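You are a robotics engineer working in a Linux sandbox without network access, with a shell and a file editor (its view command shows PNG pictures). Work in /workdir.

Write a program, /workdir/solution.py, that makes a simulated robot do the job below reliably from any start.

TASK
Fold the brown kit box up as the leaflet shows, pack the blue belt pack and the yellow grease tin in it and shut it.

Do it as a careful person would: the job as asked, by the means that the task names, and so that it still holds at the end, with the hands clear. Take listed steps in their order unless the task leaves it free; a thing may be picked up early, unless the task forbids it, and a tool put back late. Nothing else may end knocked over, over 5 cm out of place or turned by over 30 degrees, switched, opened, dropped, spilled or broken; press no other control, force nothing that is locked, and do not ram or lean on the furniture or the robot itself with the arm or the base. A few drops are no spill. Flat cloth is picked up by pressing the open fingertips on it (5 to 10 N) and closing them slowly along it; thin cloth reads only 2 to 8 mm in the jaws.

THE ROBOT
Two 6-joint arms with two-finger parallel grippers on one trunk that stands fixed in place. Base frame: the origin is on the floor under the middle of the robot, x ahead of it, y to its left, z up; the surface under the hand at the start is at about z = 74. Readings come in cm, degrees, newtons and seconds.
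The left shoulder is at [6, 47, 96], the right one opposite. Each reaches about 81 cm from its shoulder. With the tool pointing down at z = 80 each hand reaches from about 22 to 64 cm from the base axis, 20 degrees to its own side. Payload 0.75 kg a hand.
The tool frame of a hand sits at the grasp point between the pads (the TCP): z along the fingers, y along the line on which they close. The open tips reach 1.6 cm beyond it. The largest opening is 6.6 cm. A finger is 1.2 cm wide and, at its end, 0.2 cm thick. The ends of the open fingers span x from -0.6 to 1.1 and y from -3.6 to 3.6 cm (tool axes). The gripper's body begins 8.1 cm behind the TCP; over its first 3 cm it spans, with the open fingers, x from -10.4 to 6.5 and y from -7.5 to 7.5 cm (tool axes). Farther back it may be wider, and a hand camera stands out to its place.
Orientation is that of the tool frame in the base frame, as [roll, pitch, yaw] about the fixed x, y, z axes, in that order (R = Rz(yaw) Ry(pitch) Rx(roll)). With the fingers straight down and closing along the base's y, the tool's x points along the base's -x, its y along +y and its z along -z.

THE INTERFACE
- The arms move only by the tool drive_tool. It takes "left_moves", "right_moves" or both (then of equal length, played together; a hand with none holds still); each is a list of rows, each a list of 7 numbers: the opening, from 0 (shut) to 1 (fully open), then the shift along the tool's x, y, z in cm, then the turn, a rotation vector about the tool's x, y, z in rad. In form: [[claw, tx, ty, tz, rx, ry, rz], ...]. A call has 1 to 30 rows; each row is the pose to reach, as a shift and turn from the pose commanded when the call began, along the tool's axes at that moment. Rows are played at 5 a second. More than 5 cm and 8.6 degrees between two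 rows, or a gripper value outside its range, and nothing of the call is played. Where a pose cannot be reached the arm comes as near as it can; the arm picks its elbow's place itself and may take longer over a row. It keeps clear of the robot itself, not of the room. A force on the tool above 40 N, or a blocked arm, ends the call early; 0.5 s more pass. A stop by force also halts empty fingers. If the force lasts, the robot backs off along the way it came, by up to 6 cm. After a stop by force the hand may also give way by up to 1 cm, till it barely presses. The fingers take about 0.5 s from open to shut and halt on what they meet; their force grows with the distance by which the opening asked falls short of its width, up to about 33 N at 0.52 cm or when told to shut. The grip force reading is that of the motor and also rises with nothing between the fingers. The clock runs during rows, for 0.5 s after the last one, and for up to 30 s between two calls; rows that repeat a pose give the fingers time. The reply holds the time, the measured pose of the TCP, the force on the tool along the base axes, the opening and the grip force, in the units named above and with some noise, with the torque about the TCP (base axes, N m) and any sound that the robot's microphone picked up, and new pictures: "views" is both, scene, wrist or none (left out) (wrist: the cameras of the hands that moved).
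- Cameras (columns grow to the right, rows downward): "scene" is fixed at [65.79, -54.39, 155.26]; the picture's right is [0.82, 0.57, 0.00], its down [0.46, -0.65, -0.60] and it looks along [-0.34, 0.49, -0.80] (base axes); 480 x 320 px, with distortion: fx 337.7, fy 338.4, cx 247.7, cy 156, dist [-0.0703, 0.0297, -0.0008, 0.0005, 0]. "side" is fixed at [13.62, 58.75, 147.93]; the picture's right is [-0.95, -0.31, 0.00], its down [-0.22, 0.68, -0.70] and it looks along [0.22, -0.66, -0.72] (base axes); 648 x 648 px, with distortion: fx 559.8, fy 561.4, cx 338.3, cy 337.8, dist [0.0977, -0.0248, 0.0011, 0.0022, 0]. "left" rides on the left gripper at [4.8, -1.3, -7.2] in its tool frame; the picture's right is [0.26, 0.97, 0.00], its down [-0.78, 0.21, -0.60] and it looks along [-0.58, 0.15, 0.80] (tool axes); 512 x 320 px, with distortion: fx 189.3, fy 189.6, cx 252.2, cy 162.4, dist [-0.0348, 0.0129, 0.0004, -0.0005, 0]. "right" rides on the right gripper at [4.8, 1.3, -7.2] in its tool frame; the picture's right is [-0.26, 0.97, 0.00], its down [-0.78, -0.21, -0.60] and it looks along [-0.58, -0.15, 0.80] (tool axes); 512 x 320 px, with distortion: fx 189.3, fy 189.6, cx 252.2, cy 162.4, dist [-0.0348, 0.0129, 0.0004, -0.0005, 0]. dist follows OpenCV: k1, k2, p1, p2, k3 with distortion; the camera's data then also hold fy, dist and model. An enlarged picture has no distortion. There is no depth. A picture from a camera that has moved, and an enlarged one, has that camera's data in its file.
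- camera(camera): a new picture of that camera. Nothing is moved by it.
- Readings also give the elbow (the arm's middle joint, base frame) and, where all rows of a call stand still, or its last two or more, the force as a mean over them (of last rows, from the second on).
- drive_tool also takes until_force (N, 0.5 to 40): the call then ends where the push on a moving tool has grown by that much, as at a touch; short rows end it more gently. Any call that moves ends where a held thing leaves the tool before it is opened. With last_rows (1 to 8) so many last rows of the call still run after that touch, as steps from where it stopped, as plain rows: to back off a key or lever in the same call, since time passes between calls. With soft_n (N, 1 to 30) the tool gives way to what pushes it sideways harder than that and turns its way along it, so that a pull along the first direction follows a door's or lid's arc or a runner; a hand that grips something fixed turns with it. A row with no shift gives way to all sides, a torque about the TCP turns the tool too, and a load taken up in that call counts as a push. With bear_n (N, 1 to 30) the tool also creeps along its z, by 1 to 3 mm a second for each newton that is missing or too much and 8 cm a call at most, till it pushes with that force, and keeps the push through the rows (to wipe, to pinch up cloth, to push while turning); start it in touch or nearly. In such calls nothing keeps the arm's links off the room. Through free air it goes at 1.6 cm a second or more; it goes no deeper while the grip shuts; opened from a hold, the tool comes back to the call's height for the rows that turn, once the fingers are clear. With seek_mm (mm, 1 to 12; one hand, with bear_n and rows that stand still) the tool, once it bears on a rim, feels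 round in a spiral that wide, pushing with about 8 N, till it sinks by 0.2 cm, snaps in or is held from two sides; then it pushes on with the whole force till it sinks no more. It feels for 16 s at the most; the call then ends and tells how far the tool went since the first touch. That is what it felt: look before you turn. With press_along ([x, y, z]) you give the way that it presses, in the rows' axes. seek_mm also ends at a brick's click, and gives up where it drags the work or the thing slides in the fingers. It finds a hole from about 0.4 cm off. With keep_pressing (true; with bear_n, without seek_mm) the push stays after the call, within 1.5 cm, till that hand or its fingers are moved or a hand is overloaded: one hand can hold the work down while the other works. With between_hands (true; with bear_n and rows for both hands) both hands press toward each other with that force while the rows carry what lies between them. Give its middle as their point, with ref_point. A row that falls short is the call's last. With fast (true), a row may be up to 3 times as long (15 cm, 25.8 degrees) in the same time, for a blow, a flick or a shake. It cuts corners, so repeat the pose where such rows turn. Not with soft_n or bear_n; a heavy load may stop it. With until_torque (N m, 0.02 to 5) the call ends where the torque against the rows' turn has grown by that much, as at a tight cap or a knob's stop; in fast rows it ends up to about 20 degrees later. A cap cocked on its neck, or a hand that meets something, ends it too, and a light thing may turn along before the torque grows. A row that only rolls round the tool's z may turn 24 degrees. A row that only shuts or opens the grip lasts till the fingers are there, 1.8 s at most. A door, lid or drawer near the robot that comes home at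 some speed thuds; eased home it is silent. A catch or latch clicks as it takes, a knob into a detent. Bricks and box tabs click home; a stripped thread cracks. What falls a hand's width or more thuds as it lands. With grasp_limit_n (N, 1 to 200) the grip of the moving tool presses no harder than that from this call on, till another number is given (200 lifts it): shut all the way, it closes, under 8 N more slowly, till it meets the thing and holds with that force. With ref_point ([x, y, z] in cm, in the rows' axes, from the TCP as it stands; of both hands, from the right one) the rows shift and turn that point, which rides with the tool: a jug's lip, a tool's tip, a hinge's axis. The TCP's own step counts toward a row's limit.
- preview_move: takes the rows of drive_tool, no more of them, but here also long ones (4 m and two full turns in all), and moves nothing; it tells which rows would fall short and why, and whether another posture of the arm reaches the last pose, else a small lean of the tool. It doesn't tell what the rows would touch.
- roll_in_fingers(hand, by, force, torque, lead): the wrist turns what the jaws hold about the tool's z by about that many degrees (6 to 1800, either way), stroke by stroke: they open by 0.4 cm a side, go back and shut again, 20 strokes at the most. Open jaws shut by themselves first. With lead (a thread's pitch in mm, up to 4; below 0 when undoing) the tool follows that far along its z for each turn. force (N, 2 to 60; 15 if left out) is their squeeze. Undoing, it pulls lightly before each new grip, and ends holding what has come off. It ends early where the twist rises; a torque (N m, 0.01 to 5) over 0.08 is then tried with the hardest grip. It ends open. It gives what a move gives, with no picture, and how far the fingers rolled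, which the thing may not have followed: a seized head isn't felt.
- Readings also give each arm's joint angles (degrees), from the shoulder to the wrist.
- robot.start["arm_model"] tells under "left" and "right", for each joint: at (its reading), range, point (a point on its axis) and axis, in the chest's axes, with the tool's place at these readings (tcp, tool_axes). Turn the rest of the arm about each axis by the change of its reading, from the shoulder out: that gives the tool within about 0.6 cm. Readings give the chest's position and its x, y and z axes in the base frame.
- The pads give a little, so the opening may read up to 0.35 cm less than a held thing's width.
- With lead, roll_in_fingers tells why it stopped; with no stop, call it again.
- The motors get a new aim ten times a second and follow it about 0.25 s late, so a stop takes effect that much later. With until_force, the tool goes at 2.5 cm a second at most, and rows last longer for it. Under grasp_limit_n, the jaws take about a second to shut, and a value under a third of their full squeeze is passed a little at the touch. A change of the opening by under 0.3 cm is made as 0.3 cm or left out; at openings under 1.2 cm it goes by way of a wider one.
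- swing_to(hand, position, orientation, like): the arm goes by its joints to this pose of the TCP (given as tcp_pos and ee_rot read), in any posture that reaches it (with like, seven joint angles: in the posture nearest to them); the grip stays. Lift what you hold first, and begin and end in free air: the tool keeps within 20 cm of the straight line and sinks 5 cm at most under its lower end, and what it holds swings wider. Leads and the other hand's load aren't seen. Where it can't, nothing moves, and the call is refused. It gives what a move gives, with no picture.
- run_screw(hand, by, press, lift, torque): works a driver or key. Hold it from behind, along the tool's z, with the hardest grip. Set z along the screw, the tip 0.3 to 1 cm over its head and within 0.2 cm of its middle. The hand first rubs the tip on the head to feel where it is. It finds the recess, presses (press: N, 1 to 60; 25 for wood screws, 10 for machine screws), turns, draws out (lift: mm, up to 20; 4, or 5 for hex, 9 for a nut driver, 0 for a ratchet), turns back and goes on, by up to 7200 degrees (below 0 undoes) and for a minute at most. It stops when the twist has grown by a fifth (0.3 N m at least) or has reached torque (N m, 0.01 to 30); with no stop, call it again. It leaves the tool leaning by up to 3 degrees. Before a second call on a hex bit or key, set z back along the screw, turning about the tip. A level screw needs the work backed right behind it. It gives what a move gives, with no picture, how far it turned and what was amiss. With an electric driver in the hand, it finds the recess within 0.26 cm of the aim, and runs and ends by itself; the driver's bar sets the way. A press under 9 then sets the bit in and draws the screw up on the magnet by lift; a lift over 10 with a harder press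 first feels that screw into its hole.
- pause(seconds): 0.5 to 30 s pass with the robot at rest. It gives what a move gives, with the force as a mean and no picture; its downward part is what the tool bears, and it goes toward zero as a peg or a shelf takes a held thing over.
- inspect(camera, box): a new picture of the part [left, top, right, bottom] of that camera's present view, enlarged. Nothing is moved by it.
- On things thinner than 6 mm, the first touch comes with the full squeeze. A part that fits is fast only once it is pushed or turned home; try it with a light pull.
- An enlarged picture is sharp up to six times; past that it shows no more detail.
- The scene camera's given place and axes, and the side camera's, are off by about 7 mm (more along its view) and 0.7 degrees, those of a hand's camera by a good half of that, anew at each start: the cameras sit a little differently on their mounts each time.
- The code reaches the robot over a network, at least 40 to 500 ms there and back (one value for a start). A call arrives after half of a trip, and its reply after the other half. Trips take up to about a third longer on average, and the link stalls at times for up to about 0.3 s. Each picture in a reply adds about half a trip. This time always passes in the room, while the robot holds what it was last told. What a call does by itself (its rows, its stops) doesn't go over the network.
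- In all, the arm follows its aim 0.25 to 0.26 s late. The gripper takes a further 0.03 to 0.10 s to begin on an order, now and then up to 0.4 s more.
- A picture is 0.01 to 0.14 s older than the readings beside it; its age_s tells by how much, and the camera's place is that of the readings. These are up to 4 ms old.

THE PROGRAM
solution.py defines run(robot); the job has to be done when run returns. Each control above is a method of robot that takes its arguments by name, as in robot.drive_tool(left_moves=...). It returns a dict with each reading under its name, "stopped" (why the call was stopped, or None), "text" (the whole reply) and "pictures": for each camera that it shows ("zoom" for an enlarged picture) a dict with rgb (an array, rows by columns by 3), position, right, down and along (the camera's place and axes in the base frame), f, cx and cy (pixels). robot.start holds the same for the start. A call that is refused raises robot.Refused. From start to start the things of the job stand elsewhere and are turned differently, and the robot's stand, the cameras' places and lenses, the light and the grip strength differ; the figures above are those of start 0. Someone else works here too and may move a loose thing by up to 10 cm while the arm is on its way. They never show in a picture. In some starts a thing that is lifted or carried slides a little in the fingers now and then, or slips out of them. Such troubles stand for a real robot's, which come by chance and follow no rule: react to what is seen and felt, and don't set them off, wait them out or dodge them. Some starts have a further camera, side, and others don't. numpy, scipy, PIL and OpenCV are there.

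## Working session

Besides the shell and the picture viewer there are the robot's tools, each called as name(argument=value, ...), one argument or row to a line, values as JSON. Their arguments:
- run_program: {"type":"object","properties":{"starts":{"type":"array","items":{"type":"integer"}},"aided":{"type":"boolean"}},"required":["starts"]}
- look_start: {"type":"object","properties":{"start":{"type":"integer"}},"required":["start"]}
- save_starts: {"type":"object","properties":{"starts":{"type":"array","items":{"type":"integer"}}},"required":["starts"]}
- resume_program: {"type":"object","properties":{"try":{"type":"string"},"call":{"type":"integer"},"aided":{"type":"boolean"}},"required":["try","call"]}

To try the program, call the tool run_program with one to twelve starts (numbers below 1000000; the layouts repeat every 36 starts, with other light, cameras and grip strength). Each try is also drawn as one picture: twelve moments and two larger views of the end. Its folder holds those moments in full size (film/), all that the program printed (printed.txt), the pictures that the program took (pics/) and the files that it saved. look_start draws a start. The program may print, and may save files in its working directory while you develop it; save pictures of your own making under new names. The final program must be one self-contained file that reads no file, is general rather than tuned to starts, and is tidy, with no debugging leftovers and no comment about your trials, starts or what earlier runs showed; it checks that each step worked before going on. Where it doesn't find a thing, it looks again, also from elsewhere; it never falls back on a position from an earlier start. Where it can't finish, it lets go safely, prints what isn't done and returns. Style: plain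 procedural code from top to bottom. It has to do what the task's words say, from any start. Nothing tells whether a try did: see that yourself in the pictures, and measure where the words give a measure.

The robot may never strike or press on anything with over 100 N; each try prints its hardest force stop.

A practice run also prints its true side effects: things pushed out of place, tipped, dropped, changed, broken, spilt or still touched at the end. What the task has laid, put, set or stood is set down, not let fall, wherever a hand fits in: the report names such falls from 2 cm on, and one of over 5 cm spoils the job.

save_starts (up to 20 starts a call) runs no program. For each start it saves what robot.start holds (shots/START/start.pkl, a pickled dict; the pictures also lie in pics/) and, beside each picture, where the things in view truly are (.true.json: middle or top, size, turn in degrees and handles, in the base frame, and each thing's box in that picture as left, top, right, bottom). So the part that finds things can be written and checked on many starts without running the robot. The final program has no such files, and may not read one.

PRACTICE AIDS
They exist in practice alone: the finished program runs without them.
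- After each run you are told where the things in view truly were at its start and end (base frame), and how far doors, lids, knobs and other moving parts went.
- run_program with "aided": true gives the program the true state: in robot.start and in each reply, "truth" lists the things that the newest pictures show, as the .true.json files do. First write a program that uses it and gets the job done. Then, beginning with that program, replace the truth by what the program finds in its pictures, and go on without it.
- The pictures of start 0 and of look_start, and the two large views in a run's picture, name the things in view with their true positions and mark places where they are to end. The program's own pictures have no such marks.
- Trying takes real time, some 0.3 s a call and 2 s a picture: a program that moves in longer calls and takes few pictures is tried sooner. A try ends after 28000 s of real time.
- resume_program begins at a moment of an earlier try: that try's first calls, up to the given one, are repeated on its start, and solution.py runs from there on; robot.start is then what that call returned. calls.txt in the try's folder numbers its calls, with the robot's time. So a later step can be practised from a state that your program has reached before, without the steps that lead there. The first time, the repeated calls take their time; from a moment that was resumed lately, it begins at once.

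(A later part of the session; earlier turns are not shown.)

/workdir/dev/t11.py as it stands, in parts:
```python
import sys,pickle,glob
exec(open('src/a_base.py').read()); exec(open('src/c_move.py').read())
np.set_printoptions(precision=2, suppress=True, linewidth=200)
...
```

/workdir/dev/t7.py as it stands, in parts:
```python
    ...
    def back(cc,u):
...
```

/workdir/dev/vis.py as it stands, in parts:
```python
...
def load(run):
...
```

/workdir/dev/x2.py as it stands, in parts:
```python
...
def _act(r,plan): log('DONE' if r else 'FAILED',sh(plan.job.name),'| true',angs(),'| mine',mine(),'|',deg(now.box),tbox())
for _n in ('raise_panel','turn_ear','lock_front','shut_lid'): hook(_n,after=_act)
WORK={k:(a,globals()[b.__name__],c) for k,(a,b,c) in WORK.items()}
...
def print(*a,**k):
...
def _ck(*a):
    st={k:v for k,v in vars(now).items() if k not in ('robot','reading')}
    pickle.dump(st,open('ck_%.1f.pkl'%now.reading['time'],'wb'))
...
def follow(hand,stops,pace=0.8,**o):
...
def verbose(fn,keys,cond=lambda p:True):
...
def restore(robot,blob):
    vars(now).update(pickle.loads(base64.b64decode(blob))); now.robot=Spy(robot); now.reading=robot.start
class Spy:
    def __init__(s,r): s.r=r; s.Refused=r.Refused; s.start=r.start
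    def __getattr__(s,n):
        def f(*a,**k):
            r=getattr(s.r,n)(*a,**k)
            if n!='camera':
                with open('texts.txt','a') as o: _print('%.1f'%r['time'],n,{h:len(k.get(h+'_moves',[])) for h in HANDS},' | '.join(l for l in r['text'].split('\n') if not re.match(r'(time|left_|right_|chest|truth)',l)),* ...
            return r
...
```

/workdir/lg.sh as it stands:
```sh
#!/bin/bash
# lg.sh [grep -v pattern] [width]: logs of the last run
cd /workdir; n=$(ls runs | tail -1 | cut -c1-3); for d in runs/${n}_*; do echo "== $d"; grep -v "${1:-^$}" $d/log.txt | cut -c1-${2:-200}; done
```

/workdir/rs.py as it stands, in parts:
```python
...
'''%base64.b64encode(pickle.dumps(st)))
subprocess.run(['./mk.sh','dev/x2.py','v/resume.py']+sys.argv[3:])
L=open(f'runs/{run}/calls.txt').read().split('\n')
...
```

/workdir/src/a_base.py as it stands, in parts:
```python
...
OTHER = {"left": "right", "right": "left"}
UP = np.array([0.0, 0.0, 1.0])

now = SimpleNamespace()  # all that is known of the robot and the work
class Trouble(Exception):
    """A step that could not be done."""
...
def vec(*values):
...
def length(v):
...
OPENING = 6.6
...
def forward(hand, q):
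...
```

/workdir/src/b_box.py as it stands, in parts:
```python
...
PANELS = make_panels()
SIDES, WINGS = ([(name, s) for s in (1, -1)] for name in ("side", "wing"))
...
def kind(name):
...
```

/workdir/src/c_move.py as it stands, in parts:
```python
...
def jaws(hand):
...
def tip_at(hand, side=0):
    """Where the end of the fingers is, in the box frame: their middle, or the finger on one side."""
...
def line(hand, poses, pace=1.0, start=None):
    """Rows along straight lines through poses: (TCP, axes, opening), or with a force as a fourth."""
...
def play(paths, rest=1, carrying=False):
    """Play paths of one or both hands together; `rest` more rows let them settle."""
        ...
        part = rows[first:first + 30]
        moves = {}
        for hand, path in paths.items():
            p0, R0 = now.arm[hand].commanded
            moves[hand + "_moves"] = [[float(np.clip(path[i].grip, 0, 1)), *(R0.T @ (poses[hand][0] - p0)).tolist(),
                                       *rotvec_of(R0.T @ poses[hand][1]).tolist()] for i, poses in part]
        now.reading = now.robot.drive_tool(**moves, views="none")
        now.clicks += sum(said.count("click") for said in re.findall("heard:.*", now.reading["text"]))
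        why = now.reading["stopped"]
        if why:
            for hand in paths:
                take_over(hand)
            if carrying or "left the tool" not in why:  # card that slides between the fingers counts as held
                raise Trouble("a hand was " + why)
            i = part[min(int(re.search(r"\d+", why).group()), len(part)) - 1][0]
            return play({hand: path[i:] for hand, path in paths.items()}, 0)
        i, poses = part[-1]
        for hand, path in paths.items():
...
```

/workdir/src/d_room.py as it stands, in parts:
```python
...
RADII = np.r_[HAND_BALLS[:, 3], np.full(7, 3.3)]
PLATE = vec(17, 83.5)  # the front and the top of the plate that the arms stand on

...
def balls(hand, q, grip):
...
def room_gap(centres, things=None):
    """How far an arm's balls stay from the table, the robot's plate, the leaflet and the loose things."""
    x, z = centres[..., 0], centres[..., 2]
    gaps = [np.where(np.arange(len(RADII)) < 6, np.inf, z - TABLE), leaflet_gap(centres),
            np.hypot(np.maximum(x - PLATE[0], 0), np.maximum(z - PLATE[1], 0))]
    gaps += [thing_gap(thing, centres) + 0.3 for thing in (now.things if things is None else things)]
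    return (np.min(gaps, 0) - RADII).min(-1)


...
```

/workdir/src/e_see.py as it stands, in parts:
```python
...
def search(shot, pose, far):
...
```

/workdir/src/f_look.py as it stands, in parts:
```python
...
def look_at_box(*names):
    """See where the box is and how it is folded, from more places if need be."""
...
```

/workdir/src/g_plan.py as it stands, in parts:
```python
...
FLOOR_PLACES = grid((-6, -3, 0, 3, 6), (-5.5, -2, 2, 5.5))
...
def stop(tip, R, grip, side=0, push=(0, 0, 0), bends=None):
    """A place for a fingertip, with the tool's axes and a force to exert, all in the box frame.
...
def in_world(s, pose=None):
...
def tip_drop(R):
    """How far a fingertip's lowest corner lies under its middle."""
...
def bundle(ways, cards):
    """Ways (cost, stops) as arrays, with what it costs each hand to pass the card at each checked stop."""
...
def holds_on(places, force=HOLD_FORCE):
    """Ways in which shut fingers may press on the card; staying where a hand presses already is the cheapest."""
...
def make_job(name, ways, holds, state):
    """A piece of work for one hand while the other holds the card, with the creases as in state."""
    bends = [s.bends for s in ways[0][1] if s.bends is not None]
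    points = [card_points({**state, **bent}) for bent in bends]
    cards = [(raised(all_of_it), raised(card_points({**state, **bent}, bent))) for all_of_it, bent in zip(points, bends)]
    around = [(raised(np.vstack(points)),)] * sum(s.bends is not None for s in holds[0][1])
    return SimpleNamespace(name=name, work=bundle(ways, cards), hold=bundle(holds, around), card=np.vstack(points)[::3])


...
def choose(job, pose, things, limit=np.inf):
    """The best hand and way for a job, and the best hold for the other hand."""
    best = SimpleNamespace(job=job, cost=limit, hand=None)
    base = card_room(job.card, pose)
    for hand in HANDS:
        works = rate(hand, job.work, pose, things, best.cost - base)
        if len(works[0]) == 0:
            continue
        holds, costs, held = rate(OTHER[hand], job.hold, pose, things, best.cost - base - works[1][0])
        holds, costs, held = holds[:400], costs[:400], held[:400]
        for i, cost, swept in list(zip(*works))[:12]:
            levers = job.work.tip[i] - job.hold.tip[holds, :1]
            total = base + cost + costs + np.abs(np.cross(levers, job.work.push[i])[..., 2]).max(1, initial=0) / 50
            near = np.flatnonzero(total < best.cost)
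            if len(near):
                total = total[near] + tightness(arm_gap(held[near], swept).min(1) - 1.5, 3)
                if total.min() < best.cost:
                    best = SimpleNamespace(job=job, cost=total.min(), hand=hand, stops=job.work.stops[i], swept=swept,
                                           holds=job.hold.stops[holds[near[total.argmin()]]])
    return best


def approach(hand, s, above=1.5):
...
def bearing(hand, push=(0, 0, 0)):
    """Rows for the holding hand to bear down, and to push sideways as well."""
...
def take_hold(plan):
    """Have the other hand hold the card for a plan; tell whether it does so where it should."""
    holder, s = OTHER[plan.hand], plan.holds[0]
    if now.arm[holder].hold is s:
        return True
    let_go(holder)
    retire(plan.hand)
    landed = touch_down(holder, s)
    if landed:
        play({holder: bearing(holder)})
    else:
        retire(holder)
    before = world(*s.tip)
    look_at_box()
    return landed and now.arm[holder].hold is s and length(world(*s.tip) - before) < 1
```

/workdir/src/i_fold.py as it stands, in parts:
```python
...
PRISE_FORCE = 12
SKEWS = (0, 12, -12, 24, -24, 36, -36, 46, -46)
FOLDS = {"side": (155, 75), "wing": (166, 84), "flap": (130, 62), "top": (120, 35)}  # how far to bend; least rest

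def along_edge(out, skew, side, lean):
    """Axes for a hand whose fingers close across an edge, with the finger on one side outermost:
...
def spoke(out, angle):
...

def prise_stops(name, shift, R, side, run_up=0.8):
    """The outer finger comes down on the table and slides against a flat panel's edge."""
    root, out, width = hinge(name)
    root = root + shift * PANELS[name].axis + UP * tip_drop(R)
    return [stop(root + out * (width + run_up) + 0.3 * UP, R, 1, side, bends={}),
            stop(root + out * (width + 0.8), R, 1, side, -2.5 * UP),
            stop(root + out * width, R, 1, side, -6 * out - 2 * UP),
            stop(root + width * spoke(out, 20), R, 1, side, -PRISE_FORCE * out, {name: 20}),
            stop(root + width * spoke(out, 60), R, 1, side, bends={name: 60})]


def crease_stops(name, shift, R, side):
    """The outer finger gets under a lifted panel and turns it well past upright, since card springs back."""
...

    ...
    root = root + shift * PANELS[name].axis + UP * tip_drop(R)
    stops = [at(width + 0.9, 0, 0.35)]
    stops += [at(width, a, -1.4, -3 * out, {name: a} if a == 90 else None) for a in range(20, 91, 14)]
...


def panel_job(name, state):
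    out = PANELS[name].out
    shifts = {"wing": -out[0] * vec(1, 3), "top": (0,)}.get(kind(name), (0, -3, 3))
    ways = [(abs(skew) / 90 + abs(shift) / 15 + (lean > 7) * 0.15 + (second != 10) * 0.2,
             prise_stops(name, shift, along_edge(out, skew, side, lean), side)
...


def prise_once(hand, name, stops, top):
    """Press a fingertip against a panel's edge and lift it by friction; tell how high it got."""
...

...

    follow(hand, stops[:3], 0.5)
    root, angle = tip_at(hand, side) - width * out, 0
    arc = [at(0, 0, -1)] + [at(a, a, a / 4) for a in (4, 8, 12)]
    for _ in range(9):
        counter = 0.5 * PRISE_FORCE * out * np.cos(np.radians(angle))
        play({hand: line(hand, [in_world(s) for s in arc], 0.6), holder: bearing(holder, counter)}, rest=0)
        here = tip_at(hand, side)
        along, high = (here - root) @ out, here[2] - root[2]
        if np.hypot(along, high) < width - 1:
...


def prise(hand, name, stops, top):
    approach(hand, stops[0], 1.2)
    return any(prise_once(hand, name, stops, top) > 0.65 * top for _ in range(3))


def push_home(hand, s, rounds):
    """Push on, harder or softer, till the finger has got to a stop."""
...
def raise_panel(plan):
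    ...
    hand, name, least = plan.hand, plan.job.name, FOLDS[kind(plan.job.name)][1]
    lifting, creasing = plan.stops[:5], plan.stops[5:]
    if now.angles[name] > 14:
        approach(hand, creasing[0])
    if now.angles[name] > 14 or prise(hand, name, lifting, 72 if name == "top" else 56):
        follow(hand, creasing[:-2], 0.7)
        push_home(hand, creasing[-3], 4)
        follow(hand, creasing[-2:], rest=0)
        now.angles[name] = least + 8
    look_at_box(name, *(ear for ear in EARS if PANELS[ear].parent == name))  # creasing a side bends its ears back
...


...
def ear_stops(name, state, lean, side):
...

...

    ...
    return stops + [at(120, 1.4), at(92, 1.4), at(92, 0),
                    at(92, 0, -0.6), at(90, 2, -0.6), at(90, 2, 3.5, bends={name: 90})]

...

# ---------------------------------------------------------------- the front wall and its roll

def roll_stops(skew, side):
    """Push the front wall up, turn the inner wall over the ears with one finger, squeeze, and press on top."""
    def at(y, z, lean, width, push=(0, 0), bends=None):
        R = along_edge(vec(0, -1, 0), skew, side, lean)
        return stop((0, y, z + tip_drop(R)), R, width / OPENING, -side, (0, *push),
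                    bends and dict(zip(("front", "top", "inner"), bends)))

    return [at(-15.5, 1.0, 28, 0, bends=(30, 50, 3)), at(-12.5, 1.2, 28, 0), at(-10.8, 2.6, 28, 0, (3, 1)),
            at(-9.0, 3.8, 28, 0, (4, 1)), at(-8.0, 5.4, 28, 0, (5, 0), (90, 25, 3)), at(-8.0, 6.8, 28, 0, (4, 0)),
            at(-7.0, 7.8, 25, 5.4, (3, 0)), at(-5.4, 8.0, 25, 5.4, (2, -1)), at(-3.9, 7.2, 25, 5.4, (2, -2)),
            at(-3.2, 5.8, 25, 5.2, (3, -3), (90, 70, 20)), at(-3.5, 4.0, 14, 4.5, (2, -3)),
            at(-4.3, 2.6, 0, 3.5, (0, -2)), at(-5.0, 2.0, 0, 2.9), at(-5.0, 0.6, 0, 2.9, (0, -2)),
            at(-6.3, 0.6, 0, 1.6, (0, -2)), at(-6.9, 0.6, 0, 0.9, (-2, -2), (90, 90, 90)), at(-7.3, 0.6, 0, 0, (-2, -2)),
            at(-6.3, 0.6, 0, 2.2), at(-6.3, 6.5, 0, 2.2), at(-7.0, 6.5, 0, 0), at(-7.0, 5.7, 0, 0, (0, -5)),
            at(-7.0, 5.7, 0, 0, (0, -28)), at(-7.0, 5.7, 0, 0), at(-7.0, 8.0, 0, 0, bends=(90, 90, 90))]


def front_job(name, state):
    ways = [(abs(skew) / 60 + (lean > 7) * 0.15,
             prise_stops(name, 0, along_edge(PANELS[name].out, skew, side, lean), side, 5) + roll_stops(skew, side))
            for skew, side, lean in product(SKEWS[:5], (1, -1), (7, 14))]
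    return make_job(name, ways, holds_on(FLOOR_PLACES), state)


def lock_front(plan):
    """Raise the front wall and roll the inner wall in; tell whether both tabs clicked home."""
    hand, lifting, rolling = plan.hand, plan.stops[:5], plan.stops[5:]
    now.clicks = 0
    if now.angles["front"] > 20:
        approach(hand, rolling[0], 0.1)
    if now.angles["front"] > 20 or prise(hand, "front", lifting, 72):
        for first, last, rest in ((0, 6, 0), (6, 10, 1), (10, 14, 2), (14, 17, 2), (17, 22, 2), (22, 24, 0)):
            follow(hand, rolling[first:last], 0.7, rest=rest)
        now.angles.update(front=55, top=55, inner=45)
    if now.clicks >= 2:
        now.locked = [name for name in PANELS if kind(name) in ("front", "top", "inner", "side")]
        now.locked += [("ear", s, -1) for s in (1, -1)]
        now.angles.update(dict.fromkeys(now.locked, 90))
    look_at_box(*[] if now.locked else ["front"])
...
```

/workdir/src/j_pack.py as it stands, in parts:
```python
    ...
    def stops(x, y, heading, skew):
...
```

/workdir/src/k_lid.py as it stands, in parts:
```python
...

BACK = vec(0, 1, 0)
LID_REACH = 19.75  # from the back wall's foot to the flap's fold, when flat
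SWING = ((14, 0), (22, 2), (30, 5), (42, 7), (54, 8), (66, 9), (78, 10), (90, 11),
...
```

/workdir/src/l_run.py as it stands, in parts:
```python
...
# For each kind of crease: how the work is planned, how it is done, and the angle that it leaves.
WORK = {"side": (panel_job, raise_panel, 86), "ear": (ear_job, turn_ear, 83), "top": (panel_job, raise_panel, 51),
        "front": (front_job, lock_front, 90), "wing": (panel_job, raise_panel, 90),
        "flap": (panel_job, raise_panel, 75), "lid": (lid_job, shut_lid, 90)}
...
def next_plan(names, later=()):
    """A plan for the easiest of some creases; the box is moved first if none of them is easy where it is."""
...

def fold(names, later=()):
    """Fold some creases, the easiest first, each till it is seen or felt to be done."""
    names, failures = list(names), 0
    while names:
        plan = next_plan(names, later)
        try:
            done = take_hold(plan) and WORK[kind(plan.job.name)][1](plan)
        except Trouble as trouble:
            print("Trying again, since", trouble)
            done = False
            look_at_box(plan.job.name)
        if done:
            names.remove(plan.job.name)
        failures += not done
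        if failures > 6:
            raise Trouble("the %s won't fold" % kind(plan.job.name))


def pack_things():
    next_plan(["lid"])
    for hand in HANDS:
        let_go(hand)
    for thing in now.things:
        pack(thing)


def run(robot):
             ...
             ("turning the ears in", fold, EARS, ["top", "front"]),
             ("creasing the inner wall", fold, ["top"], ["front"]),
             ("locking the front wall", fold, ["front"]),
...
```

```bash
cd /workdir; cat > dev/t25.py <<'E'
import sys,pickle,re,collections
exec(open('src/a_base.py').read()+open('src/b_box.py').read()+open('src/c_move.py').read()+open('src/d_room.py').read())
np.set_printoptions(precision=1,suppress=True,linewidth=200)
D=pickle.load(open('runs/051_start32/probe.pkl','rb'))
c=collections.Counter(re.sub(r'[-\d.]+','#',t)[:260] for q,t in D)
for k,n in c.most_common(10): print(n,k)
E
python3 dev/t25.py
```

```text
379 every row is in reach
127 right hand would fall short: row # (row #: the arm would meet the robot's body; short by # cm and # degrees; no clear posture reaches the last pose from here)
57 right hand would fall short: row #, # (row #: the arm would meet the robot's body; short by # cm and # degrees; no clear posture reaches the last pose from here)
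49 right hand would fall short: row # (row #: the arm would meet the robot's body; short by # cm and # degrees; no clear posture reaches the last pose from here; it does with the tool turned by [#, #, #] degrees about the base axes)
24 right hand would fall short: row #, #, #, # (row #: joint # at its end (# is at the shoulder); short by # cm and # degrees; no clear posture reaches the last pose from here)
21 right hand would fall short: row #, #, #, # (row #: joint # at its end (# is at the shoulder); short by # cm and # degrees; another posture of the arm reaches the last pose)
20 right hand would fall short: row #, #, #, # (row #: joint # at its end (# is at the shoulder); short by # cm and # degrees; no clear posture reaches the last pose from here; it does with the tool turned by [#, #, #] degrees about the base axes)
4 right hand would fall short: row #, #, # (row #: joint # at its end (# is at the shoulder); short by # cm and # degrees; another posture of the arm reaches the last pose)
4 right hand would fall short: row #, # (row #: the arm would meet the robot's body; short by # cm and # degrees; no clear posture reaches the last pose from here; it does with the tool turned by [#, #, #] degrees about the base axes)
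2 right hand would fall short: row #, #, # (row #: joint # at its end (# is at the shoulder); short by # cm and # degrees; no clear posture reaches the last pose from here; it does with the tool turned by [#, #, #] degrees about the base axes)
```

```bash
cd /workdir; cat > dev/t25.py <<'E'
import sys,pickle,re,collections
exec(open('src/a_base.py').read()+open('src/b_box.py').read()+open('src/c_move.py').read()+open('src/d_room.py').read())
np.set_printoptions(precision=1,suppress=True,linewidth=200)
D=pickle.load(open('runs/051_start32/probe.pkl','rb'))
Q=[];Y=[];S=[]
for q,t in D:
    if 'every row' in t: Q.append(q[-1]);Y.append(0);S.append(0)
    elif 'body' in t: Q.append(q[-1]);Y.append(1);S.append(float(re.search(r'short by ([\d.]+)',t).group(1)))
Q=np.array(Q);Y=np.array(Y);S=np.array(S)
C=balls('right',Q,1.0)
x,z=C[...,0],C[...,2]
g=(np.hypot(np.maximum(x-17,0),np.maximum(z-83.5,0))-RADII).min(-1)
print('old model: blocked but gap>0:',((g>0)&(Y==1)).sum(),'free but gap<0',((g<0)&(Y==0)).sum(),len(Y),Y.sum())
p,R=forward('right',Q)
for i in np.argsort(-g*Y)[:25]:
    k=(np.hypot(np.maximum(x[i]-17,0),np.maximum(z[i]-83.5,0))-RADII).argmin()
    print(p[i],R[i][:,2].round(2),R[i][:,0].round(2),'gap %.1f'%g[i],'short',S[i],k,C[i,k],np.degrees(Q[i]))
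print()
for i in np.argsort(g+100*Y)[:12]:
    k=(np.hypot(np.maximum(x[i]-17,0),np.maximum(z[i]-83.5,0))-RADII).argmin()
    print(p[i],R[i][:,2].round(2),R[i][:,0].round(2),'gap %.1f'%g[i],'short',S[i],k,C[i,k])
import matplotlib; matplotlib.use('Agg')
E
python3 dev/t25.py 2>&1 | grep -v matplotlib
```

```text
old model: blocked but gap>0: 27 free but gap<0 1 616 237
[ 14.5 -44.7  97. ] [ 0.3 -0.1 -0.9] [ 0.5 -0.9  0.2] gap 11.6 short 1.6 0 [ 11.8 -46.7  95.8] [ 64.9 -68.  152.2 -19.5  91.3 -56.4]
[ 12.  -42.8  96.5] [-0.3  0.7 -0.7] [-0.6  0.5  0.7] gap 11.2 short 2.6 3 [  9.1 -44.6  95.5] [-37.7 -35.3 151.5  21.2 103.8   4.9]
[ 14.2 -39.2  90.4] [-0.3  0.2 -0.9] [-0.2  0.9  0.3] gap 5.1 short 2.0 0 [ 17.4 -37.9  89.4] [ 14.7 -34.4 154.3  16.7  73.1  83. ]
[ 17.1 -41.3  88. ] [-0.1 -0.5 -0.9] [ 0.5 -0.8  0.3] gap 3.6 short 2.9 3 [ 20.2 -40.2  86.4] [ 47.6 -12.  147.3 -13.3  72.6 -65.2]
[ 13.4 -33.4  89. ] [-0.3  0.7 -0.7] [-0.1 -0.8 -0.7] gap 3.3 short 0.6 3 [ 16.8 -32.9  87.6] [   2.6  -23.9  163.2   45.9   67.7 -116. ]
[ 13.6 -37.1  88.3] [-0.   0.5 -0.9] [-0.9  0.4  0.2] gap 2.3 short 4.7 3 [ 11.5 -39.5  86.5] [ -0.6 -48.8 167.9  33.4  65.3  14. ]
[ 23.7 -33.9  85.8] [ 0.7  0.  -0.7] [ 0.6 -0.5  0.6] gap 2.2 short 0.4 12 [ 10.3 -29.6  88.7] [ 74.5 -11.6 164.3 -77.1  44.4  -9.2]
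[ 23.8 -36.   81.7] [ 0.3  0.4 -0.9] [-0.8 -0.4 -0.4] gap 1.7 short 0.4 6 [ 17.  -40.3  87. ] [  12.1   -9.7  166.5   87.    20.8 -100.6]
[ 16.5 -37.8  86.1] [-0.7  0.3 -0.7] [-0.3  0.8  0.6] gap 1.1 short 1.7 0 [ 18.7 -35.4  84.4] [  9.2   3.7 144.1  22.8  73.9  54.5]
[ 24.3 -34.5  76.5] [-0.  -0.2 -1. ] [-0.5 -0.8  0.1] gap 1.0 short 0.8 11 [ 19.5 -30.2  85.4] [ 41.1  13.3 144.1 -15.1  30.1  -5.3]
[ 20.9 -31.1  77.1] [-0.7  0.3 -0.7] [ 0.5  0.9 -0.1] gap 0.9 short 0.4 3 [ 18.6 -29.3  79.3] [ 20.6  28.8 131.3  33.7  60.7 113. ]
[ 22.3 -38.6  80.1] [-0.   0.3 -0.9] [-0.7 -0.7 -0.2] gap 0.8 short 0.5 2 [ 18.9 -37.4  85.9] [  5.7  -3.4 159.5  44.1  29.3 -79.2]
[ 20.8 -43.   75.5] [-0.5  0.5 -0.7] [ 0.9  0.4 -0.3] gap 0.8 short 0.7 12 [ 19.1 -51.9  86.7] [-13.7  29.6 139.9  27.   54.2 126.7]
[ 21.  -40.   81.9] [-0. -0. -1.] [ 0.9 -0.5 -0. ] gap 0.8 short 1.0 1 [ 19.2 -43.5  83.7] [  25.   -12.   157.5    0.    34.5 -125. ]
[ 26.4 -40.1  80.9] [ 0.5 -0.1 -0.9] [-0.  -1.   0.1] gap 0.7 short 1.0 11 [ 16.9 -39.5  86.4] [ 38.2  -5.  165.3 -95.3  21.3  39.7]
[ 20.3 -40.2  85.2] [ 0.1 -0.5 -0.9] [ 0.2 -0.8  0.5] gap 0.7 short 0.8 0 [ 16.9 -41.6  84.9] [ 55.   -7.4 150.7 -27.   59.5 -31.4]
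[ 16.  -23.4  82.9] [-0.7  0.3 -0.7] [-0.1 -1.  -0.3] gap 0.6 short 0.6 3 [ 18.4 -23.2  80.2] [ 38.3  16.7 133.4  43.4  63.8 -83.5]
[22.2  0.9 80.5] [-0.2 -0.  -1. ] [-0.5  0.9  0.1] gap 0.6 short 0.4 4 [19.  -1.  82.9] [ 67.7  43.5  73.4  10.   67.3 123.5]
[ 28.2 -32.4  76.4] [ 0.4 -0.3 -0.9] [-0.3 -0.9  0.2] gap 0.6 short 0.3 11 [ 19.8 -28.3  82.3] [ 55.3  20.2 140.8 -56.2  36.7  31.4]
[ 18.5 -29.6  82.5] [-0.3  0.7 -0.7] [0.9 0.5 0.1] gap 0.5 short 3.7 3 [ 17.2 -27.1  84.7] [ 13.6   6.4 155.8  65.3  50.2 105.6]
[23.9 15.8 78.5] [ 0.   0.5 -0.9] [ 0.3 -0.8 -0.5] gap 0.4 short 0.6 2 [19.6 12.1 82.2] [ 71.3  56.1  57.4  14.8  38.8 -43. ]
[ 22.5 -39.3  76.1] [ 0.   0.3 -0.9] [1. 0. 0.] gap 0.4 short 3.8 12 [ 13.9 -43.3  86.9] [  2.9  10.6 159.5  67.1  21.8 117.6]
[ 21.5 -23.2  83.4] [ 0.4 -0.3 -0.9] [ 0.6 -0.6  0.5] gap 0.4 short 0.4 1 [ 18.1 -25.6  84.9] [ 75.3  12.8 128.1 -32.   57.8 -37.8]
[ 20.  -25.7  78. ] [-0.7 -0.  -0.7] [ 0.5 -0.7 -0.5] gap 0.3 short 1.0 0 [ 18.1 -28.4  79.4] [  37.2   31.6  119.5   27.1   69.7 -116.9]
[ 18.7 -13.3  85.4] [-0.   0.2 -1. ] [-1.   0.2  0. ] gap 0.3 short 1.1 3 [ 17.5 -16.5  84.4] [ 67.3   8.4 122.9   6.   39.7  78. ]

[ 19.6 -25.6  77.3] [-0.3  0.7 -0.7] [-0.9 -0.3  0.1] gap -0.8 short 0.0 6 [ 17.1 -31.5  84.5]
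[ 23.3 -44.8  77. ] [-0.  -0.2 -1. ] [-1.  -0.2  0. ] gap 0.3 short 0.0 6 [ 18.4 -43.4  85.1]
[ 23.6 -11.3  80.1] [ 0.   0.2 -1. ] [-0.3  0.9  0.2] gap 0.4 short 0.0 5 [ 19.2 -13.1  84.9]
[29.2  7.1 78.4] [ 0.5  0.5 -0.7] [-0.1 -0.8 -0.6] gap 0.5 short 0.0 11 [19.7  4.3 83.3]
[29.6  7.3 75.8] [ 0.5  0.2 -0.9] [ 0.5 -0.9  0.1] gap 0.6 short 0.0 12 [20.1 12.4 85.3]
[ 28.9 -15.3  80.7] [ 0.5  0.5 -0.7] [ 0.4 -0.9 -0.3] gap 0.6 short 0.0 11 [ 19.8 -20.6  84.1]
[ 24.7 -19.6  78.3] [ 0.1 -0.3 -0.9] [ 0.9 -0.2  0.2] gap 0.7 short 0.0 12 [ 14.8 -14.1  87.2]
[ 22.6 -28.3  77.7] [-0.3  0.4 -0.9] [-0.4  0.8  0.5] gap 0.8 short 0.0 5 [ 20.  -32.5  82.2]
[ 22.8 -18.5  81.3] [ 0.   0.5 -0.9] [-0.5 -0.8 -0.4] gap 0.8 short 0.0 1 [ 19.2 -17.9  83.8]
[27.5 -2.5 77.1] [ 0.5 -0.1 -0.9] [-0.8  0.2 -0.5] gap 0.9 short 0.0 6 [19.7  0.5 81.9]
[ 22.8 -26.1  82.2] [-0.   0.2 -1. ] [ 0.5 -0.8 -0.1] gap 1.0 short 0.0 1 [ 19.4 -28.5  83.6]
[ 21.6 -10.1  75.8] [-0.5  0.5 -0.7] [-0.5  0.5  0.7] gap 1.0 short 0.0 3 [ 18.8 -12.3  75.7]
Traceback (most recent call last):
  File "/workdir/dev/t25.py", line 22, in <module>
```

```bash
cd /workdir; python3 - <<'E'
import re
def sub(f,a,b,n=1):
    s=open(f).read(); assert s.count(a)>=1,(f,a); open(f,'w').write(s.replace(a,b) if n==0 else s.replace(a,b,n))
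sub('src/c_move.py','''        why = now.reading["stopped"]
''','''        why = now.reading["stopped"] or "".join(re.findall("out of reach.*", now.reading["text"])[:1])
''')
sub('src/d_room.py','PLATE = vec(17, 83.5)  # the front and the top of the plate that the arms stand on','PLATE = vec(17, 83.5)  # the front and the top of the plate that the arms stand on; they keep 1 cm off it')
sub('src/d_room.py','np.hypot(np.maximum(x - PLATE[0], 0), np.maximum(z - PLATE[1], 0))]','np.hypot(np.maximum(x - PLATE[0], 0), np.maximum(z - PLATE[1], 0)) - 1]')
sub('src/a_base.py','UP = np.array([0.0, 0.0, 1.0])','BACK, UP = np.eye(3)[1:]')
sub('src/k_lid.py','BACK = vec(0, 1, 0)\n','')
# planning: penalty for failed ways
sub('src/g_plan.py','''    return SimpleNamespace(name=name, work=bundle(ways, cards), hold=bundle(holds, around), card=np.vstack(points)[::3])
''','''    job = SimpleNamespace(name=name, work=bundle(ways, cards), hold=bundle(holds, around), card=np.vstack(points)[::3])
    for plan in now.failed:  # a way that has failed, and those much like it, are less welcome
        if plan.job.name == name:
            job.work.costs[plan.hand] += 0.5 * np.exp(-np.abs(job.work.R - job.work.R[plan.index]).max((1, 2, 3)) * 4)
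    return job
''')
sub('src/g_plan.py','''                    best = SimpleNamespace(job=job, cost=total.min(), hand=hand, stops=job.work.stops[i], swept=swept,
                                           holds=job.hold.stops[holds[near[total.argmin()]]])''','''                    best = SimpleNamespace(job=job, cost=total.min(), hand=hand, index=i, stops=job.work.stops[i],
                                           swept=swept, holds=job.hold.stops[holds[near[total.argmin()]]])''')
sub('src/g_plan.py','''    if now.arm[holder].hold is s:
        return True
''','''    if now.arm[holder].hold is s and length(tip_at(holder) - s.tip) < 1:
        follow(holder, [s], rest=0)
        return True
''')
sub('src/i_fold.py','stops = [at(width + 0.9, 0, 0.35)]','stops = [at(width + 0.9, 0, 0.35, bends={name: 20})]')
sub('src/i_fold.py',', "top": (120, 35)}  # how far',', "top": (120, 30)}  # how far')
sub('src/i_fold.py','''    shifts = {"wing": -out[0] * vec(1, 3), "top": (0,)}.get(kind(name), (0, -3, 3))
''','''    shifts = -out[0] * vec(1, 3) if name in WINGS else (0, -3, 3)
''')
sub('src/i_fold.py','''    follow(hand, stops[:3], 0.5)
    root, angle = tip_at(hand, side) - width * out, 0
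''','''    play({hand: line(hand, [in_world(s) for s in stops[:2]], 0.5)}, rest=0)
    play({hand: line(hand, [in_world(stops[2])], 0.5), holder: bearing(holder, 3 * out)})
    start, held = tip_at(hand, side) - width * out, tip_at(holder)
    root, angle = start, 0
''')
sub('src/i_fold.py','counter = 0.5 * PRISE_FORCE','counter = 0.75 * PRISE_FORCE')
sub('src/i_fold.py','''        here = tip_at(hand, side)
''','''        here, root = tip_at(hand, side), start + out * np.clip((tip_at(holder) - held) @ out, -2, 0)
''')
sub('src/i_fold.py','''def prise(hand, name, stops, top):
    approach(hand, stops[0], 1.2)
    return any(prise_once(hand, name, stops, top) > 0.65 * top for _ in range(3))
''','''def prise(plan, top):
    """Bring the hand to a panel's edge, and lift that if it lies flat; tell whether there is room under it."""
    lifted = now.angles[plan.job.name] > 14
    approach(plan.hand, plan.stops[5 * lifted], 1.2)
    return lifted or any(prise_once(plan.hand, plan.job.name, plan.stops, top) > 0.65 * top for _ in range(3))
''')
sub('src/i_fold.py','''    lifting, creasing = plan.stops[:5], plan.stops[5:]
    if now.angles[name] > 14:
        approach(hand, creasing[0])
    if now.angles[name] > 14 or prise(hand, name, lifting, 72 if name == "top" else 56):
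        follow(hand, creasing[:-2], 0.7)
        push_home(hand, creasing[-3], 4)
        follow(hand, creasing[-2:], rest=0)
''','''    if prise(plan, 56):
        follow(hand, plan.stops[5:-2], 0.7)
        push_home(hand, plan.stops[-3], 4)
        follow(hand, plan.stops[-2:], rest=0)
''')
sub('src/i_fold.py','''def prise_stops(name, shift, R, side, run_up=0.8):''','''def prise_stops(name, shift, R, side):''')
sub('src/i_fold.py','(width + run_up) + 0.3 * UP','(width + 0.8) + 0.3 * UP')
sub('src/i_fold.py','''at(92, 0, -0.6), at(90, 2, -0.6),''','''at(92, 0, -1.2), at(90, 2, -1.2),''')
s=open('src/i_fold.py').read()
i=s.index('# ---------------------------------------------------------------- the front wall and its roll')
s=s[:i]+'''# ---------------------------------------------------------------- the front wall and its roll

def lift_stops(R):
    """Pinch the upright inner wall, and carry it round the front wall's crease and part of the way back."""
    def at(angle, width, push=0, rise=0, top=None):
        tip = vec(0, -7.66, 3.9 + rise + tip_drop(R)) + 5.3 * spoke(-BACK, angle)
        return stop(tip, R, width / OPENING, 0, push * spoke(-BACK, angle + 90), top and {"front": angle, "top": top})

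    return ([at(0, 0, top=90)] + [at(a, 0, 3) for a in (15, 30, 45, 60, 75)]
            + [at(90, 0, 4, top=5), at(72, 0), at(55, 0), at(55, 2), at(55, 2, rise=3.5, top=40)])


def lift_job(name, state):
    ways = [(abs(skew) / 90 + (lean > 7) * 0.15,
             prise_stops(name, 0, along_edge(-BACK, skew, side, lean), side)
             + crease_stops(name, 0, along_edge(-BACK, skew, side, 5), side)[:-2]
             + lift_stops(along_edge(-BACK, skew, side, 0)))
            for skew, side, lean in product(SKEWS, (1, -1), (7, 14))]
    return make_job(name, ways, holds_on(FLOOR_PLACES), {**state, "front": 0})


def lift_front(plan):
    """Raise the front wall by its inner wall; tell whether it stays up enough for fingers to get under it."""
    hand, lifting = plan.hand, plan.stops[-11:]
    if prise(plan, 72):
        follow(hand, plan.stops[5:-11] + lifting[:1], 0.7, rest=3)
        now.angles["top"] = 60
        if jaws(hand) > 0.08:
            follow(hand, lifting[1:], 0.7, rest=0)
            now.angles.update(front=52, top=42)
        else:
            follow(hand, [stop(lifting[0].tip + UP * rise, lifting[0].R, 0.3) for rise in (0, 4)], rest=0)
    look_at_box(*["front", "top"] if now.angles["front"] > 20 else ["top"])
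    return now.angles["front"] > 28


def roll_stops(skew, side):
    """Push the front wall up, turn the inner wall over the ears with one finger, squeeze, and press on top."""
    def at(y, z, lean, width, push=(0, 0), bends=None):
        R = along_edge(-BACK, skew, side, lean)
        return stop((0, y, z + tip_drop(R)), R, width / OPENING, -side, (0, *push),
                    bends and dict(zip(("front", "top", "inner"), bends)))

    return [at(-14.5, 1.0, 28, 0, bends=(40, 45, 3)), at(-12.5, 1.2, 28, 0), at(-10.8, 2.6, 28, 0, (3, 1)),
            at(-9.0, 3.8, 28, 0, (4, 1)), at(-8.0, 5.4, 28, 0, (5, 0), (90, 25, 3)), at(-8.0, 6.8, 28, 0, (4, 0)),
            at(-7.0, 7.8, 25, 5.4, (3, 0)), at(-5.4, 8.0, 25, 5.4, (2, -1)), at(-3.9, 7.2, 25, 5.4, (2, -2)),
            at(-3.2, 5.8, 25, 5.2, (3, -3), (90, 70, 20)), at(-3.5, 4.0, 14, 4.5, (2, -3)),
            at(-4.3, 2.6, 0, 3.5, (0, -2)), at(-5.0, 2.0, 0, 2.9), at(-5.0, 0.6, 0, 2.9, (0, -2)),
            at(-6.3, 0.6, 0, 1.6, (0, -2)), at(-6.9, 0.6, 0, 0.9, (-2, -2), (90, 90, 90)), at(-7.3, 0.6, 0, 0, (-2, -2)),
            at(-6.3, 0.6, 0, 2.2), at(-6.3, 6.5, 0, 2.2), at(-7.0, 6.5, 0, 0), at(-7.0, 5.7, 0, 0, (0, -5)),
            at(-7.0, 5.7, 0, 0, (0, -28)), at(-7.0, 5.7, 0, 0), at(-7.0, 8.0, 0, 0, bends=(90, 90, 90))]


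def roll_job(name, state):
    ways = [(abs(skew) / 60, roll_stops(skew, side)) for skew, side in product(SKEWS[:5], (1, -1))]
    return make_job(name, ways, holds_on(FLOOR_PLACES), state)


def lock_front(plan):
    """Push the front wall upright and roll the inner wall in; tell whether both tabs clicked home."""
    now.clicks = 0
    approach(plan.hand, plan.stops[0], 0.1)
    for first, last, rest in ((0, 6, 0), (6, 10, 1), (10, 14, 2), (14, 17, 2), (17, 22, 2), (22, 24, 0)):
        follow(plan.hand, plan.stops[first:last], 0.7, rest=rest)
    now.angles.update(front=55, top=55, inner=45)
    if now.clicks >= 2:
        now.locked = [name for name in PANELS if kind(name) in ("front", "top", "inner", "side")]
        now.locked += [("ear", s, -1) for s in (1, -1)]
        now.angles.update(dict.fromkeys(now.locked, 90))
    look_at_box(*[] if now.locked else ["front"])
    return bool(now.locked)
'''
open('src/i_fold.py','w').write(s)
sub('src/l_run.py','"top": (panel_job, raise_panel, 51),\n        "front": (front_job, lock_front, 90)','"top": (lift_job, lift_front, 42),\n        "front": (roll_job, lock_front, 90)')
s=open('src/l_run.py').read()
i=s.index('def fold('); j=s.index('def pack_things')
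s=s[:i]+'''def fold(names, later=()):
    """Fold some creases, the easiest first, each till it is seen or felt to be done."""
    names, name, troubled, now.failed = list(names), names[0], False, []
    for _ in range(len(names) + 7):
        plan = None
        try:
            if troubled:
                look_at_box(name)
            plan = next_plan(names, later)
            name, troubled = plan.job.name, False
            if not take_hold(plan):
                continue
            if WORK[kind(name)][1](plan):
                names.remove(name)
        except Trouble as trouble:
            print("Trying again, since", trouble)
            troubled = True
        if not names:
            return
        if plan and name in names:
            now.failed.append(plan)
    raise Trouble("the %s won't fold" % kind(name))


'''+s[j:]
s=s.replace('("creasing the inner wall", fold','("raising the front wall", fold')
open('src/l_run.py','w').write(s)
sub('dev/x2.py',"('raise_panel','turn_ear','lock_front','shut_lid')","('raise_panel','turn_ear','lift_front','lock_front','shut_lid')")
sub('dev/x2.py',"if k not in ('robot','reading')}","if k not in ('robot','reading','failed')}")
sub('dev/x2.py',"now.reading=robot.start\n","now.reading=robot.start; now.failed=[]\n")
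sub('dev/x2.py',"(time|left_|right_|chest|truth)","(time|left_|right_|chest|truth|left joints|right joints)")
E
cat > dev/y2.py <<'E'
verbose('lift_front','FW WT IW'); verbose('lock_front','LS RS FW WT IW')
def exp():
    fold(['top'],['front'])
    plan=next_plan(['front']); take_hold(plan) and lock_front(plan)
E
./rs.py 048_start3 447 dev/y2.py; grep -A2 "447\.\|446\." runs/048_start3/calls.txt
```

```text
446.9 ['170 446.9 s drive_tool']
170 446.9 s drive_tool
171 447.2 s camera
172 448.4 s camera
173 453.0 s drive_tool
```

resume_program(
  try="048_start3",
  call=171,
  aided=true,
)

```text
start 3: the program ran to its end; ended at 550 s after 65 calls; force stops 0; side effects: kit box is still touched; kit box right back ear is still touched; picture: runs/052_start3/film.png
truly, at the start (base frame, cm): brown kit box middle [39.1, 1.7, 74.1], turned 22.0 degrees; blue belt pack middle [39.9, -28.1, 75.0], turned -62.0 degrees; brown kit box inside top [39.0, 1.9, 74.3], turned 22.0 degrees; yellow grease tin middle [59.2, -22.9, 75.0], turned 170.0 degrees; brown kit box left back ear middle [24.3, 6.8, 74.1], turned to 0.0 degrees (shut 90.0, open 0.0); brown kit box back wall middle [35.2, 11.3, 74.1], turned to -0.0 degrees (shut 90.0, open 0.0); brown kit box left side middle [28.1, -2.7, 74.1], turned to 0.0 degrees (shut 90.0, open 0.0); brown kit box inner wall middle [45.2, -13.3, 74.1], turned to -0.0 degrees (shut 90.0, open 0.0); brown kit box left front ear middle [32.0, -12.2, 74.1], turned to -0.0 degrees (shut 90.0, open 0.0); brown kit box left lid wing middle [21.4, 16.6, 74.1], turned to 0.0 degrees (shut 90.0, open 0.0); brown kit box wall top middle [44.1, -10.6, 74.1], turned to -0.0 degrees (shut 90.0, open 0.0); brown kit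 box lid middle [31.5, 20.4, 74.1], turned to -0.0 degrees (shut 90.0, open 0.0); brown kit box front wall middle [43.0, -7.8, 74.1], turned to -0.0 degrees (shut 90.0, open 0.0); brown kit box right back ear middle [46.1, 15.7, 74.1], turned to 0.0 degrees (shut 90.0, open 0.0); brown kit box right side middle [50.0, 6.2, 74.1], turned to -0.0 degrees (shut 90.0, open 0.0); brown kit box right lid wing middle [41.3, 24.7, 74.1], turned to 0.0 degrees (shut 90.0, open 0.0)
truly, at the end (base frame, cm): brown kit box middle [37.3, -0.2, 74.1], turned 5.0 degrees; blue belt pack middle [39.9, -28.1, 75.0], turned -62.0 degrees; brown kit box inside top [37.3, 0.0, 74.3], turned 5.0 degrees; yellow grease tin middle [59.2, -22.9, 75.0], turned 170.0 degrees; brown kit box back wall middle [36.5, 10.1, 74.1], turned to 0.0 degrees (shut 90.0, open 0.0); brown kit box left back ear middle [30.1, 7.0, 77.1], turned to 82.4 degrees (shut 90.0, open 0.0); brown kit box right back ear middle [43.2, 8.1, 77.1], turned to 81.0 degrees (shut 90.0, open 0.0); brown kit box left side middle [27.8, -0.9, 76.8], turned to 83.5 degrees (shut 90.0, open 0.0); brown kit box right side middle [46.7, 0.6, 76.8], turned to 83.3 degrees (shut 90.0, open 0.0); brown kit box lid middle [35.7, 19.9, 74.1], turned to -0.0 degrees (shut 90.0, open 0.0); brown kit box left front ear middle [31.3, -8.3, 77.1], turned to 83.6 degrees (shut 90.0, open 0.0); brown kit box right front ear middle [44.4, -7.3, 77.1], turned to 82.7 degrees (shut 90.0, open 0.0); brown kit box front wall middle [38.0, -9.7, 76.0], turned to 45.1 degrees (shut 90.0, open 0.0); brown kit box inner wall middle [38.1, -10.8, 80.8], turned to 57.8 degrees (shut 90.0, open 0.0); brown kit box wall top middle [38.2, -11.7, 78.2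], turned to 12.5 degrees (shut 90.0, open 0.0); brown kit box left lid wing middle [25.0, 19.4, 74.2], turned to 0.4 degrees (shut 90.0, open 0.0)
truly, parts that move: brown kit box left back ear turns from 90 (shut) to 0 (open) degrees: 0 at the start, -28.3 to 146 on the way, 82.4 at the end; brown kit box back wall turns from 90 (shut) to 0 (open) degrees: -0 at the start, -0.2 to 2.1 on the way, 0 at the end; brown kit box left side turns from 90 (shut) to 0 (open) degrees: 0 at the start, 0 to 147.1 on the way, 83.5 at the end; brown kit box inner wall turns from 90 (shut) to 0 (open) degrees: -0 at the start, -4.2 to 110.6 on the way, 57.8 at the end; brown kit box left front ear turns from 90 (shut) to 0 (open) degrees: -0 at the start, -28.4 to 151.2 on the way, 83.6 at the end; brown kit box left lid wing turns from 90 (shut) to 0 (open) degrees: 0 at the start, 0 to 0.5 on the way, 0.4 at the end; brown kit box wall top turns from 90 (shut) to 0 (open) degrees: -0 at the start, -0 to 27.1 on the way, 12.5 at the end; brown kit box lid turns from 90 (shut) to 0 (open) degrees: -0 at the start, -0.2 to 0.1 on the way, -0 at the end
```

```bash
cd /workdir; ./lg.sh
```

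```text
== runs/052_start3
  447 PLAN top right -0.0 [  0.   -19.65   0.35] [ 0.    0.12 -0.99] -1 hold [0.   5.5  0.63] [-0.14 -0.67 -0.73] cpu 1
  468   prise 70
  471      r [  0.   -19.75   0.4 ] off [ 0.04 -0.1   0.04] w 6.6 WT=7 IW=19
  472      r [  0.   -18.54   0.43] off [-0.1  0.5  0.1] w 6.6 WT=7 IW=19
  473      r [  0.   -17.96   1.56] off [-0.01  0.29  0.04] w 6.6 FW=2 WT=10 IW=22
  475      r [  0.   -17.13   2.52] off [-0.02  0.08 -0.05] w 6.6 FW=3 WT=14 IW=29
  476      r [  0.   -16.09   3.25] off [ 0.04 -0.2  -0.06] w 6.6 FW=4 WT=17 IW=35
  477      r [  0.  -14.9   3.7] off [ 0.16 -0.19 -0.02] w 6.6 FW=6 WT=21 IW=42
  478      r [  0.   -13.64   3.86] off [ 0.25 -0.46 -0.02] w 6.6 FW=9 WT=24 IW=48
  479      r [  0.   -13.26   3.7 ] off [ 0.27 -0.52 -0.03] w 6.6 FW=8 WT=25 IW=52
  480      r [  0.   -12.89   3.7 ] off [ 0.27 -0.64 -0.08] w 6.6 FW=7 WT=26 IW=58
  482      r [  0.   -12.52   3.67] off [ 0.29 -0.63 -0.06] w 6.6 FW=7 WT=27 IW=65
  482      r [  0.   -12.17   3.59] off [ 0.26 -0.52 -0.11] w 6.6 FW=7 WT=27 IW=76
  484      r [  0.   -11.84   3.48] off [ 0.24 -0.5  -0.11] w 6.6 FW=7 WT=27 IW=84
  486      r [  0.   -12.96   3.94] off [ 0.25 -0.52 -0.07] w 0.2 WT=20 IW=71
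  488      r [  0.   -12.78   5.31] off [ 0.22 -0.48 -0.07] w 0.2 FW=14 WT=19 IW=58
  489      r [  0.   -12.25   6.59] off [ 0.23 -0.59 -0.19] w 0.2 FW=25 WT=17 IW=49
  490      r [  0.   -11.41   7.69] off [ 0.22 -0.55 -0.11] w 0.2 FW=40 WT=14 IW=38
  491      r [  0.   -10.31   8.53] off [ 0.19 -0.47  0.04] w 0.2 FW=55 WT=11 IW=26
  493      r [ 0.   -9.03  9.06] off [ 0.18 -0.38  0.19] w 0.2 FW=70 WT=8 IW=15
  494      r [ 0.   -7.66  9.24] off [0.16 0.05 0.34] w 0.2 FW=88 WT=8 IW=-4
  495      r [ 0.   -9.3   8.98] off [0.22 0.1  0.35] w 0.2 FW=73 WT=9 IW=9
  497      r [  0.   -10.7    8.28] off [ 0.24 -0.01  0.41] w 0.2 FW=57 WT=12 IW=22
  498      r [  0.   -10.7    8.28] off [ 0.24 -0.05  0.39] w 2.0 FW=51 WT=12 IW=23
  500      r [  0.   -10.7   11.78] off [ 0.11 -0.18 -0.01] w 2.0 FW=42 WT=12 IW=24
  503 DONE top | true LS=80 RS=74 LF=84 RF=83 LB=82 RB=80 FW=42 WT=12 IW=24 | mine LS=80 RS=79 LF=83 RF=82 LB=83 RB=83 FW=38 WT=41 | [36.92 -0.8   3.38] ([37.1, -1.0], 3.0, 0)
  503 PLAN front right -0.1 [  0.   -14.5    1.09] [ 0.    0.47 -0.88] 1 hold [0.   5.5  0.63] [-0.14 -0.67 -0.73] cpu 3
  509      r [  0.   -14.5    1.09] off [-0.02  0.07  0.05] w 0.0 LS=80 RS=74 FW=42 WT=12 IW=24
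  511      r [  0.   -12.5    1.29] off [-0.09 -0.06 -0.1 ] w 0.0 LS=80 RS=74 FW=42 WT=12 IW=24
  512      r [  0.   -10.8    2.69] off [0.03 0.26 0.21] w 0.0 LS=80 RS=74 FW=59 WT=12 IW=24
  514      r [ 0.   -9.    3.89] off [-0.01  0.24  0.1 ] w 0.0 LS=80 RS=74 FW=77 WT=12 IW=24
  516      r [ 0.   -8.    5.49] off [-0.11  0.16 -0.01] w 0.0 LS=80 RS=74 FW=87 WT=12 IW=24
  517      r [ 0.   -8.    6.89] off [-0.09  0.36  0.02] w 0.0 LS=80 RS=74 FW=84 WT=12 IW=24
  518      r [ 0.   -7.    7.88] off [-0.1   0.55  0.28] w 5.3 LS=80 RS=74 FW=84 WT=15 IW=30
  520      r [ 0.   -5.4   8.08] off [-0.07 -0.07 -0.12] w 5.3 LS=80 RS=74 FW=88 WT=16 IW=35
  521      r [ 0.   -3.9   7.28] off [ 0.01 -0.16 -0.12] w 5.3 LS=80 RS=76 FW=92 WT=19 IW=47
  523      r [ 0.   -3.2   5.88] off [ 0.41 -0.04  0.57] w 5.3 LS=80 RS=77 FW=92 WT=16 IW=65
  524      r [ 0.   -3.5   4.06] off [0.45 0.37 1.78] w 4.6 LS=80 RS=78 FW=92 WT=17 IW=73
  526      r [ 0.   -4.3   2.64] off [0.46 1.06 2.76] w 4.0 LS=80 RS=80 FW=92 WT=13 IW=84
  527      r [ 0.   -5.    2.04] off [0.54 1.27 3.29] w 3.5 LS=81 RS=80 FW=92 WT=12 IW=88
  530      r [ 0.   -5.    0.64] off [0.77 1.01 4.71] w 3.1 LS=81 RS=81 FW=91 WT=17 IW=84
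  531      r [ 0.   -6.3   0.64] off [1.06 1.46 4.82] w 2.1 LS=82 RS=81 FW=91 WT=13 IW=92
  533      r [ 0.   -6.9   0.64] off [1.08 1.46 4.82] w 1.5 LS=83 RS=82 FW=91 WT=12 IW=100
  535      r [ 0.   -7.3   0.64] off [1.17 1.45 4.78] w 1.0 LS=84 RS=83 FW=91 WT=16 IW=111
  536      r [ 0.   -6.3   0.64] off [1.16 1.06 4.79] w 2.0 LS=84 RS=83 FW=87 WT=19 IW=94
  539      r [ 0.   -6.3   6.54] off [0.84 0.87 3.79] w 2.3 LS=84 RS=83 FW=52 WT=13 IW=59
  540      r [ 0.   -7.    6.54] off [0.48 0.99 3.87] w 0.0 LS=84 RS=83 FW=52 WT=13 IW=59
  541      r [ 0.   -7.    5.74] off [0.37 0.88 3.28] w 0.0 LS=84 RS=83 FW=52 WT=13 IW=59
  544      r [ 0.   -7.    5.74] off [-0.77 -0.3   0.39] w 0.0 LS=84 RS=83 FW=46 WT=13 IW=58
  546      r [ 0.   -7.    5.74] off [-0.09  0.51  2.03] w 0.0 LS=84 RS=83 FW=45 WT=12 IW=58
  547      r [ 0.   -7.    8.04] off [0.3  0.94 3.76] w 0.0 LS=84 RS=83 FW=45 WT=12 IW=58
  550 Traceback (most recent call last):
  File "solution.py", line 2004, in run
    try: exp()
         ~~~^^
  File "solution.py", line 2010, in exp
    plan=next_plan(['front']); take_hold(plan) and lock_front(plan)
                                                   ~~~~~~~~~~^^^^^^
  File "solution.py", line 1926, in g
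    r=f(*a,**k)
  File "solution.py", line 1926, in g
    r=f(*a,**k)
  File "solution.py", line 1587, in lock_front
    look_at_box(*[] if now.locked else ["front"])
    ~~~~~~~~~~~^^^^^^^^^^^^^^^^^^^^^^^^^^^^^^^^^^
  File "solution.py", line 964, in look_at_box
    if any(read_box(shot, names, margin) for shot in pictures_from(views, count)):
       ~~~^^^^^^^^^^^^^^^^^^^^^^^^^^^^^^^^^^^^^^^^^^^^^^^^^^^^^^^^^^^^^^^^^^^^^^^
  File "solution.py", line 964, in <genexpr>
    if any(read_box(shot, names, margin) for shot in pictures_from(views, count)):
                                                     ~~~~~~~~~~~~~^^^^^^^^^^^^^^
  File "solution.py", line 924, in pictures_from
    travel(hand, q[best[0]], 1, rest=3)
    ~~~~~~^^^^^^^^^^^^^^^^^^^^^^^^^^^^^
  File "solution.py", line 503, in travel
    raise Trouble("the %s arm was held up on its way" % hand)
<run_path>.Trouble: the right arm was held up on its way
  550 END LS=84 RS=83 LF=84 RF=83 LB=82 RB=81 FW=45 WT=12 IW=58 [([39.9, -28.1, 75.0], -62.0, 0), ([59.2, -22.9, 75.0], 170.0, 0)]
```

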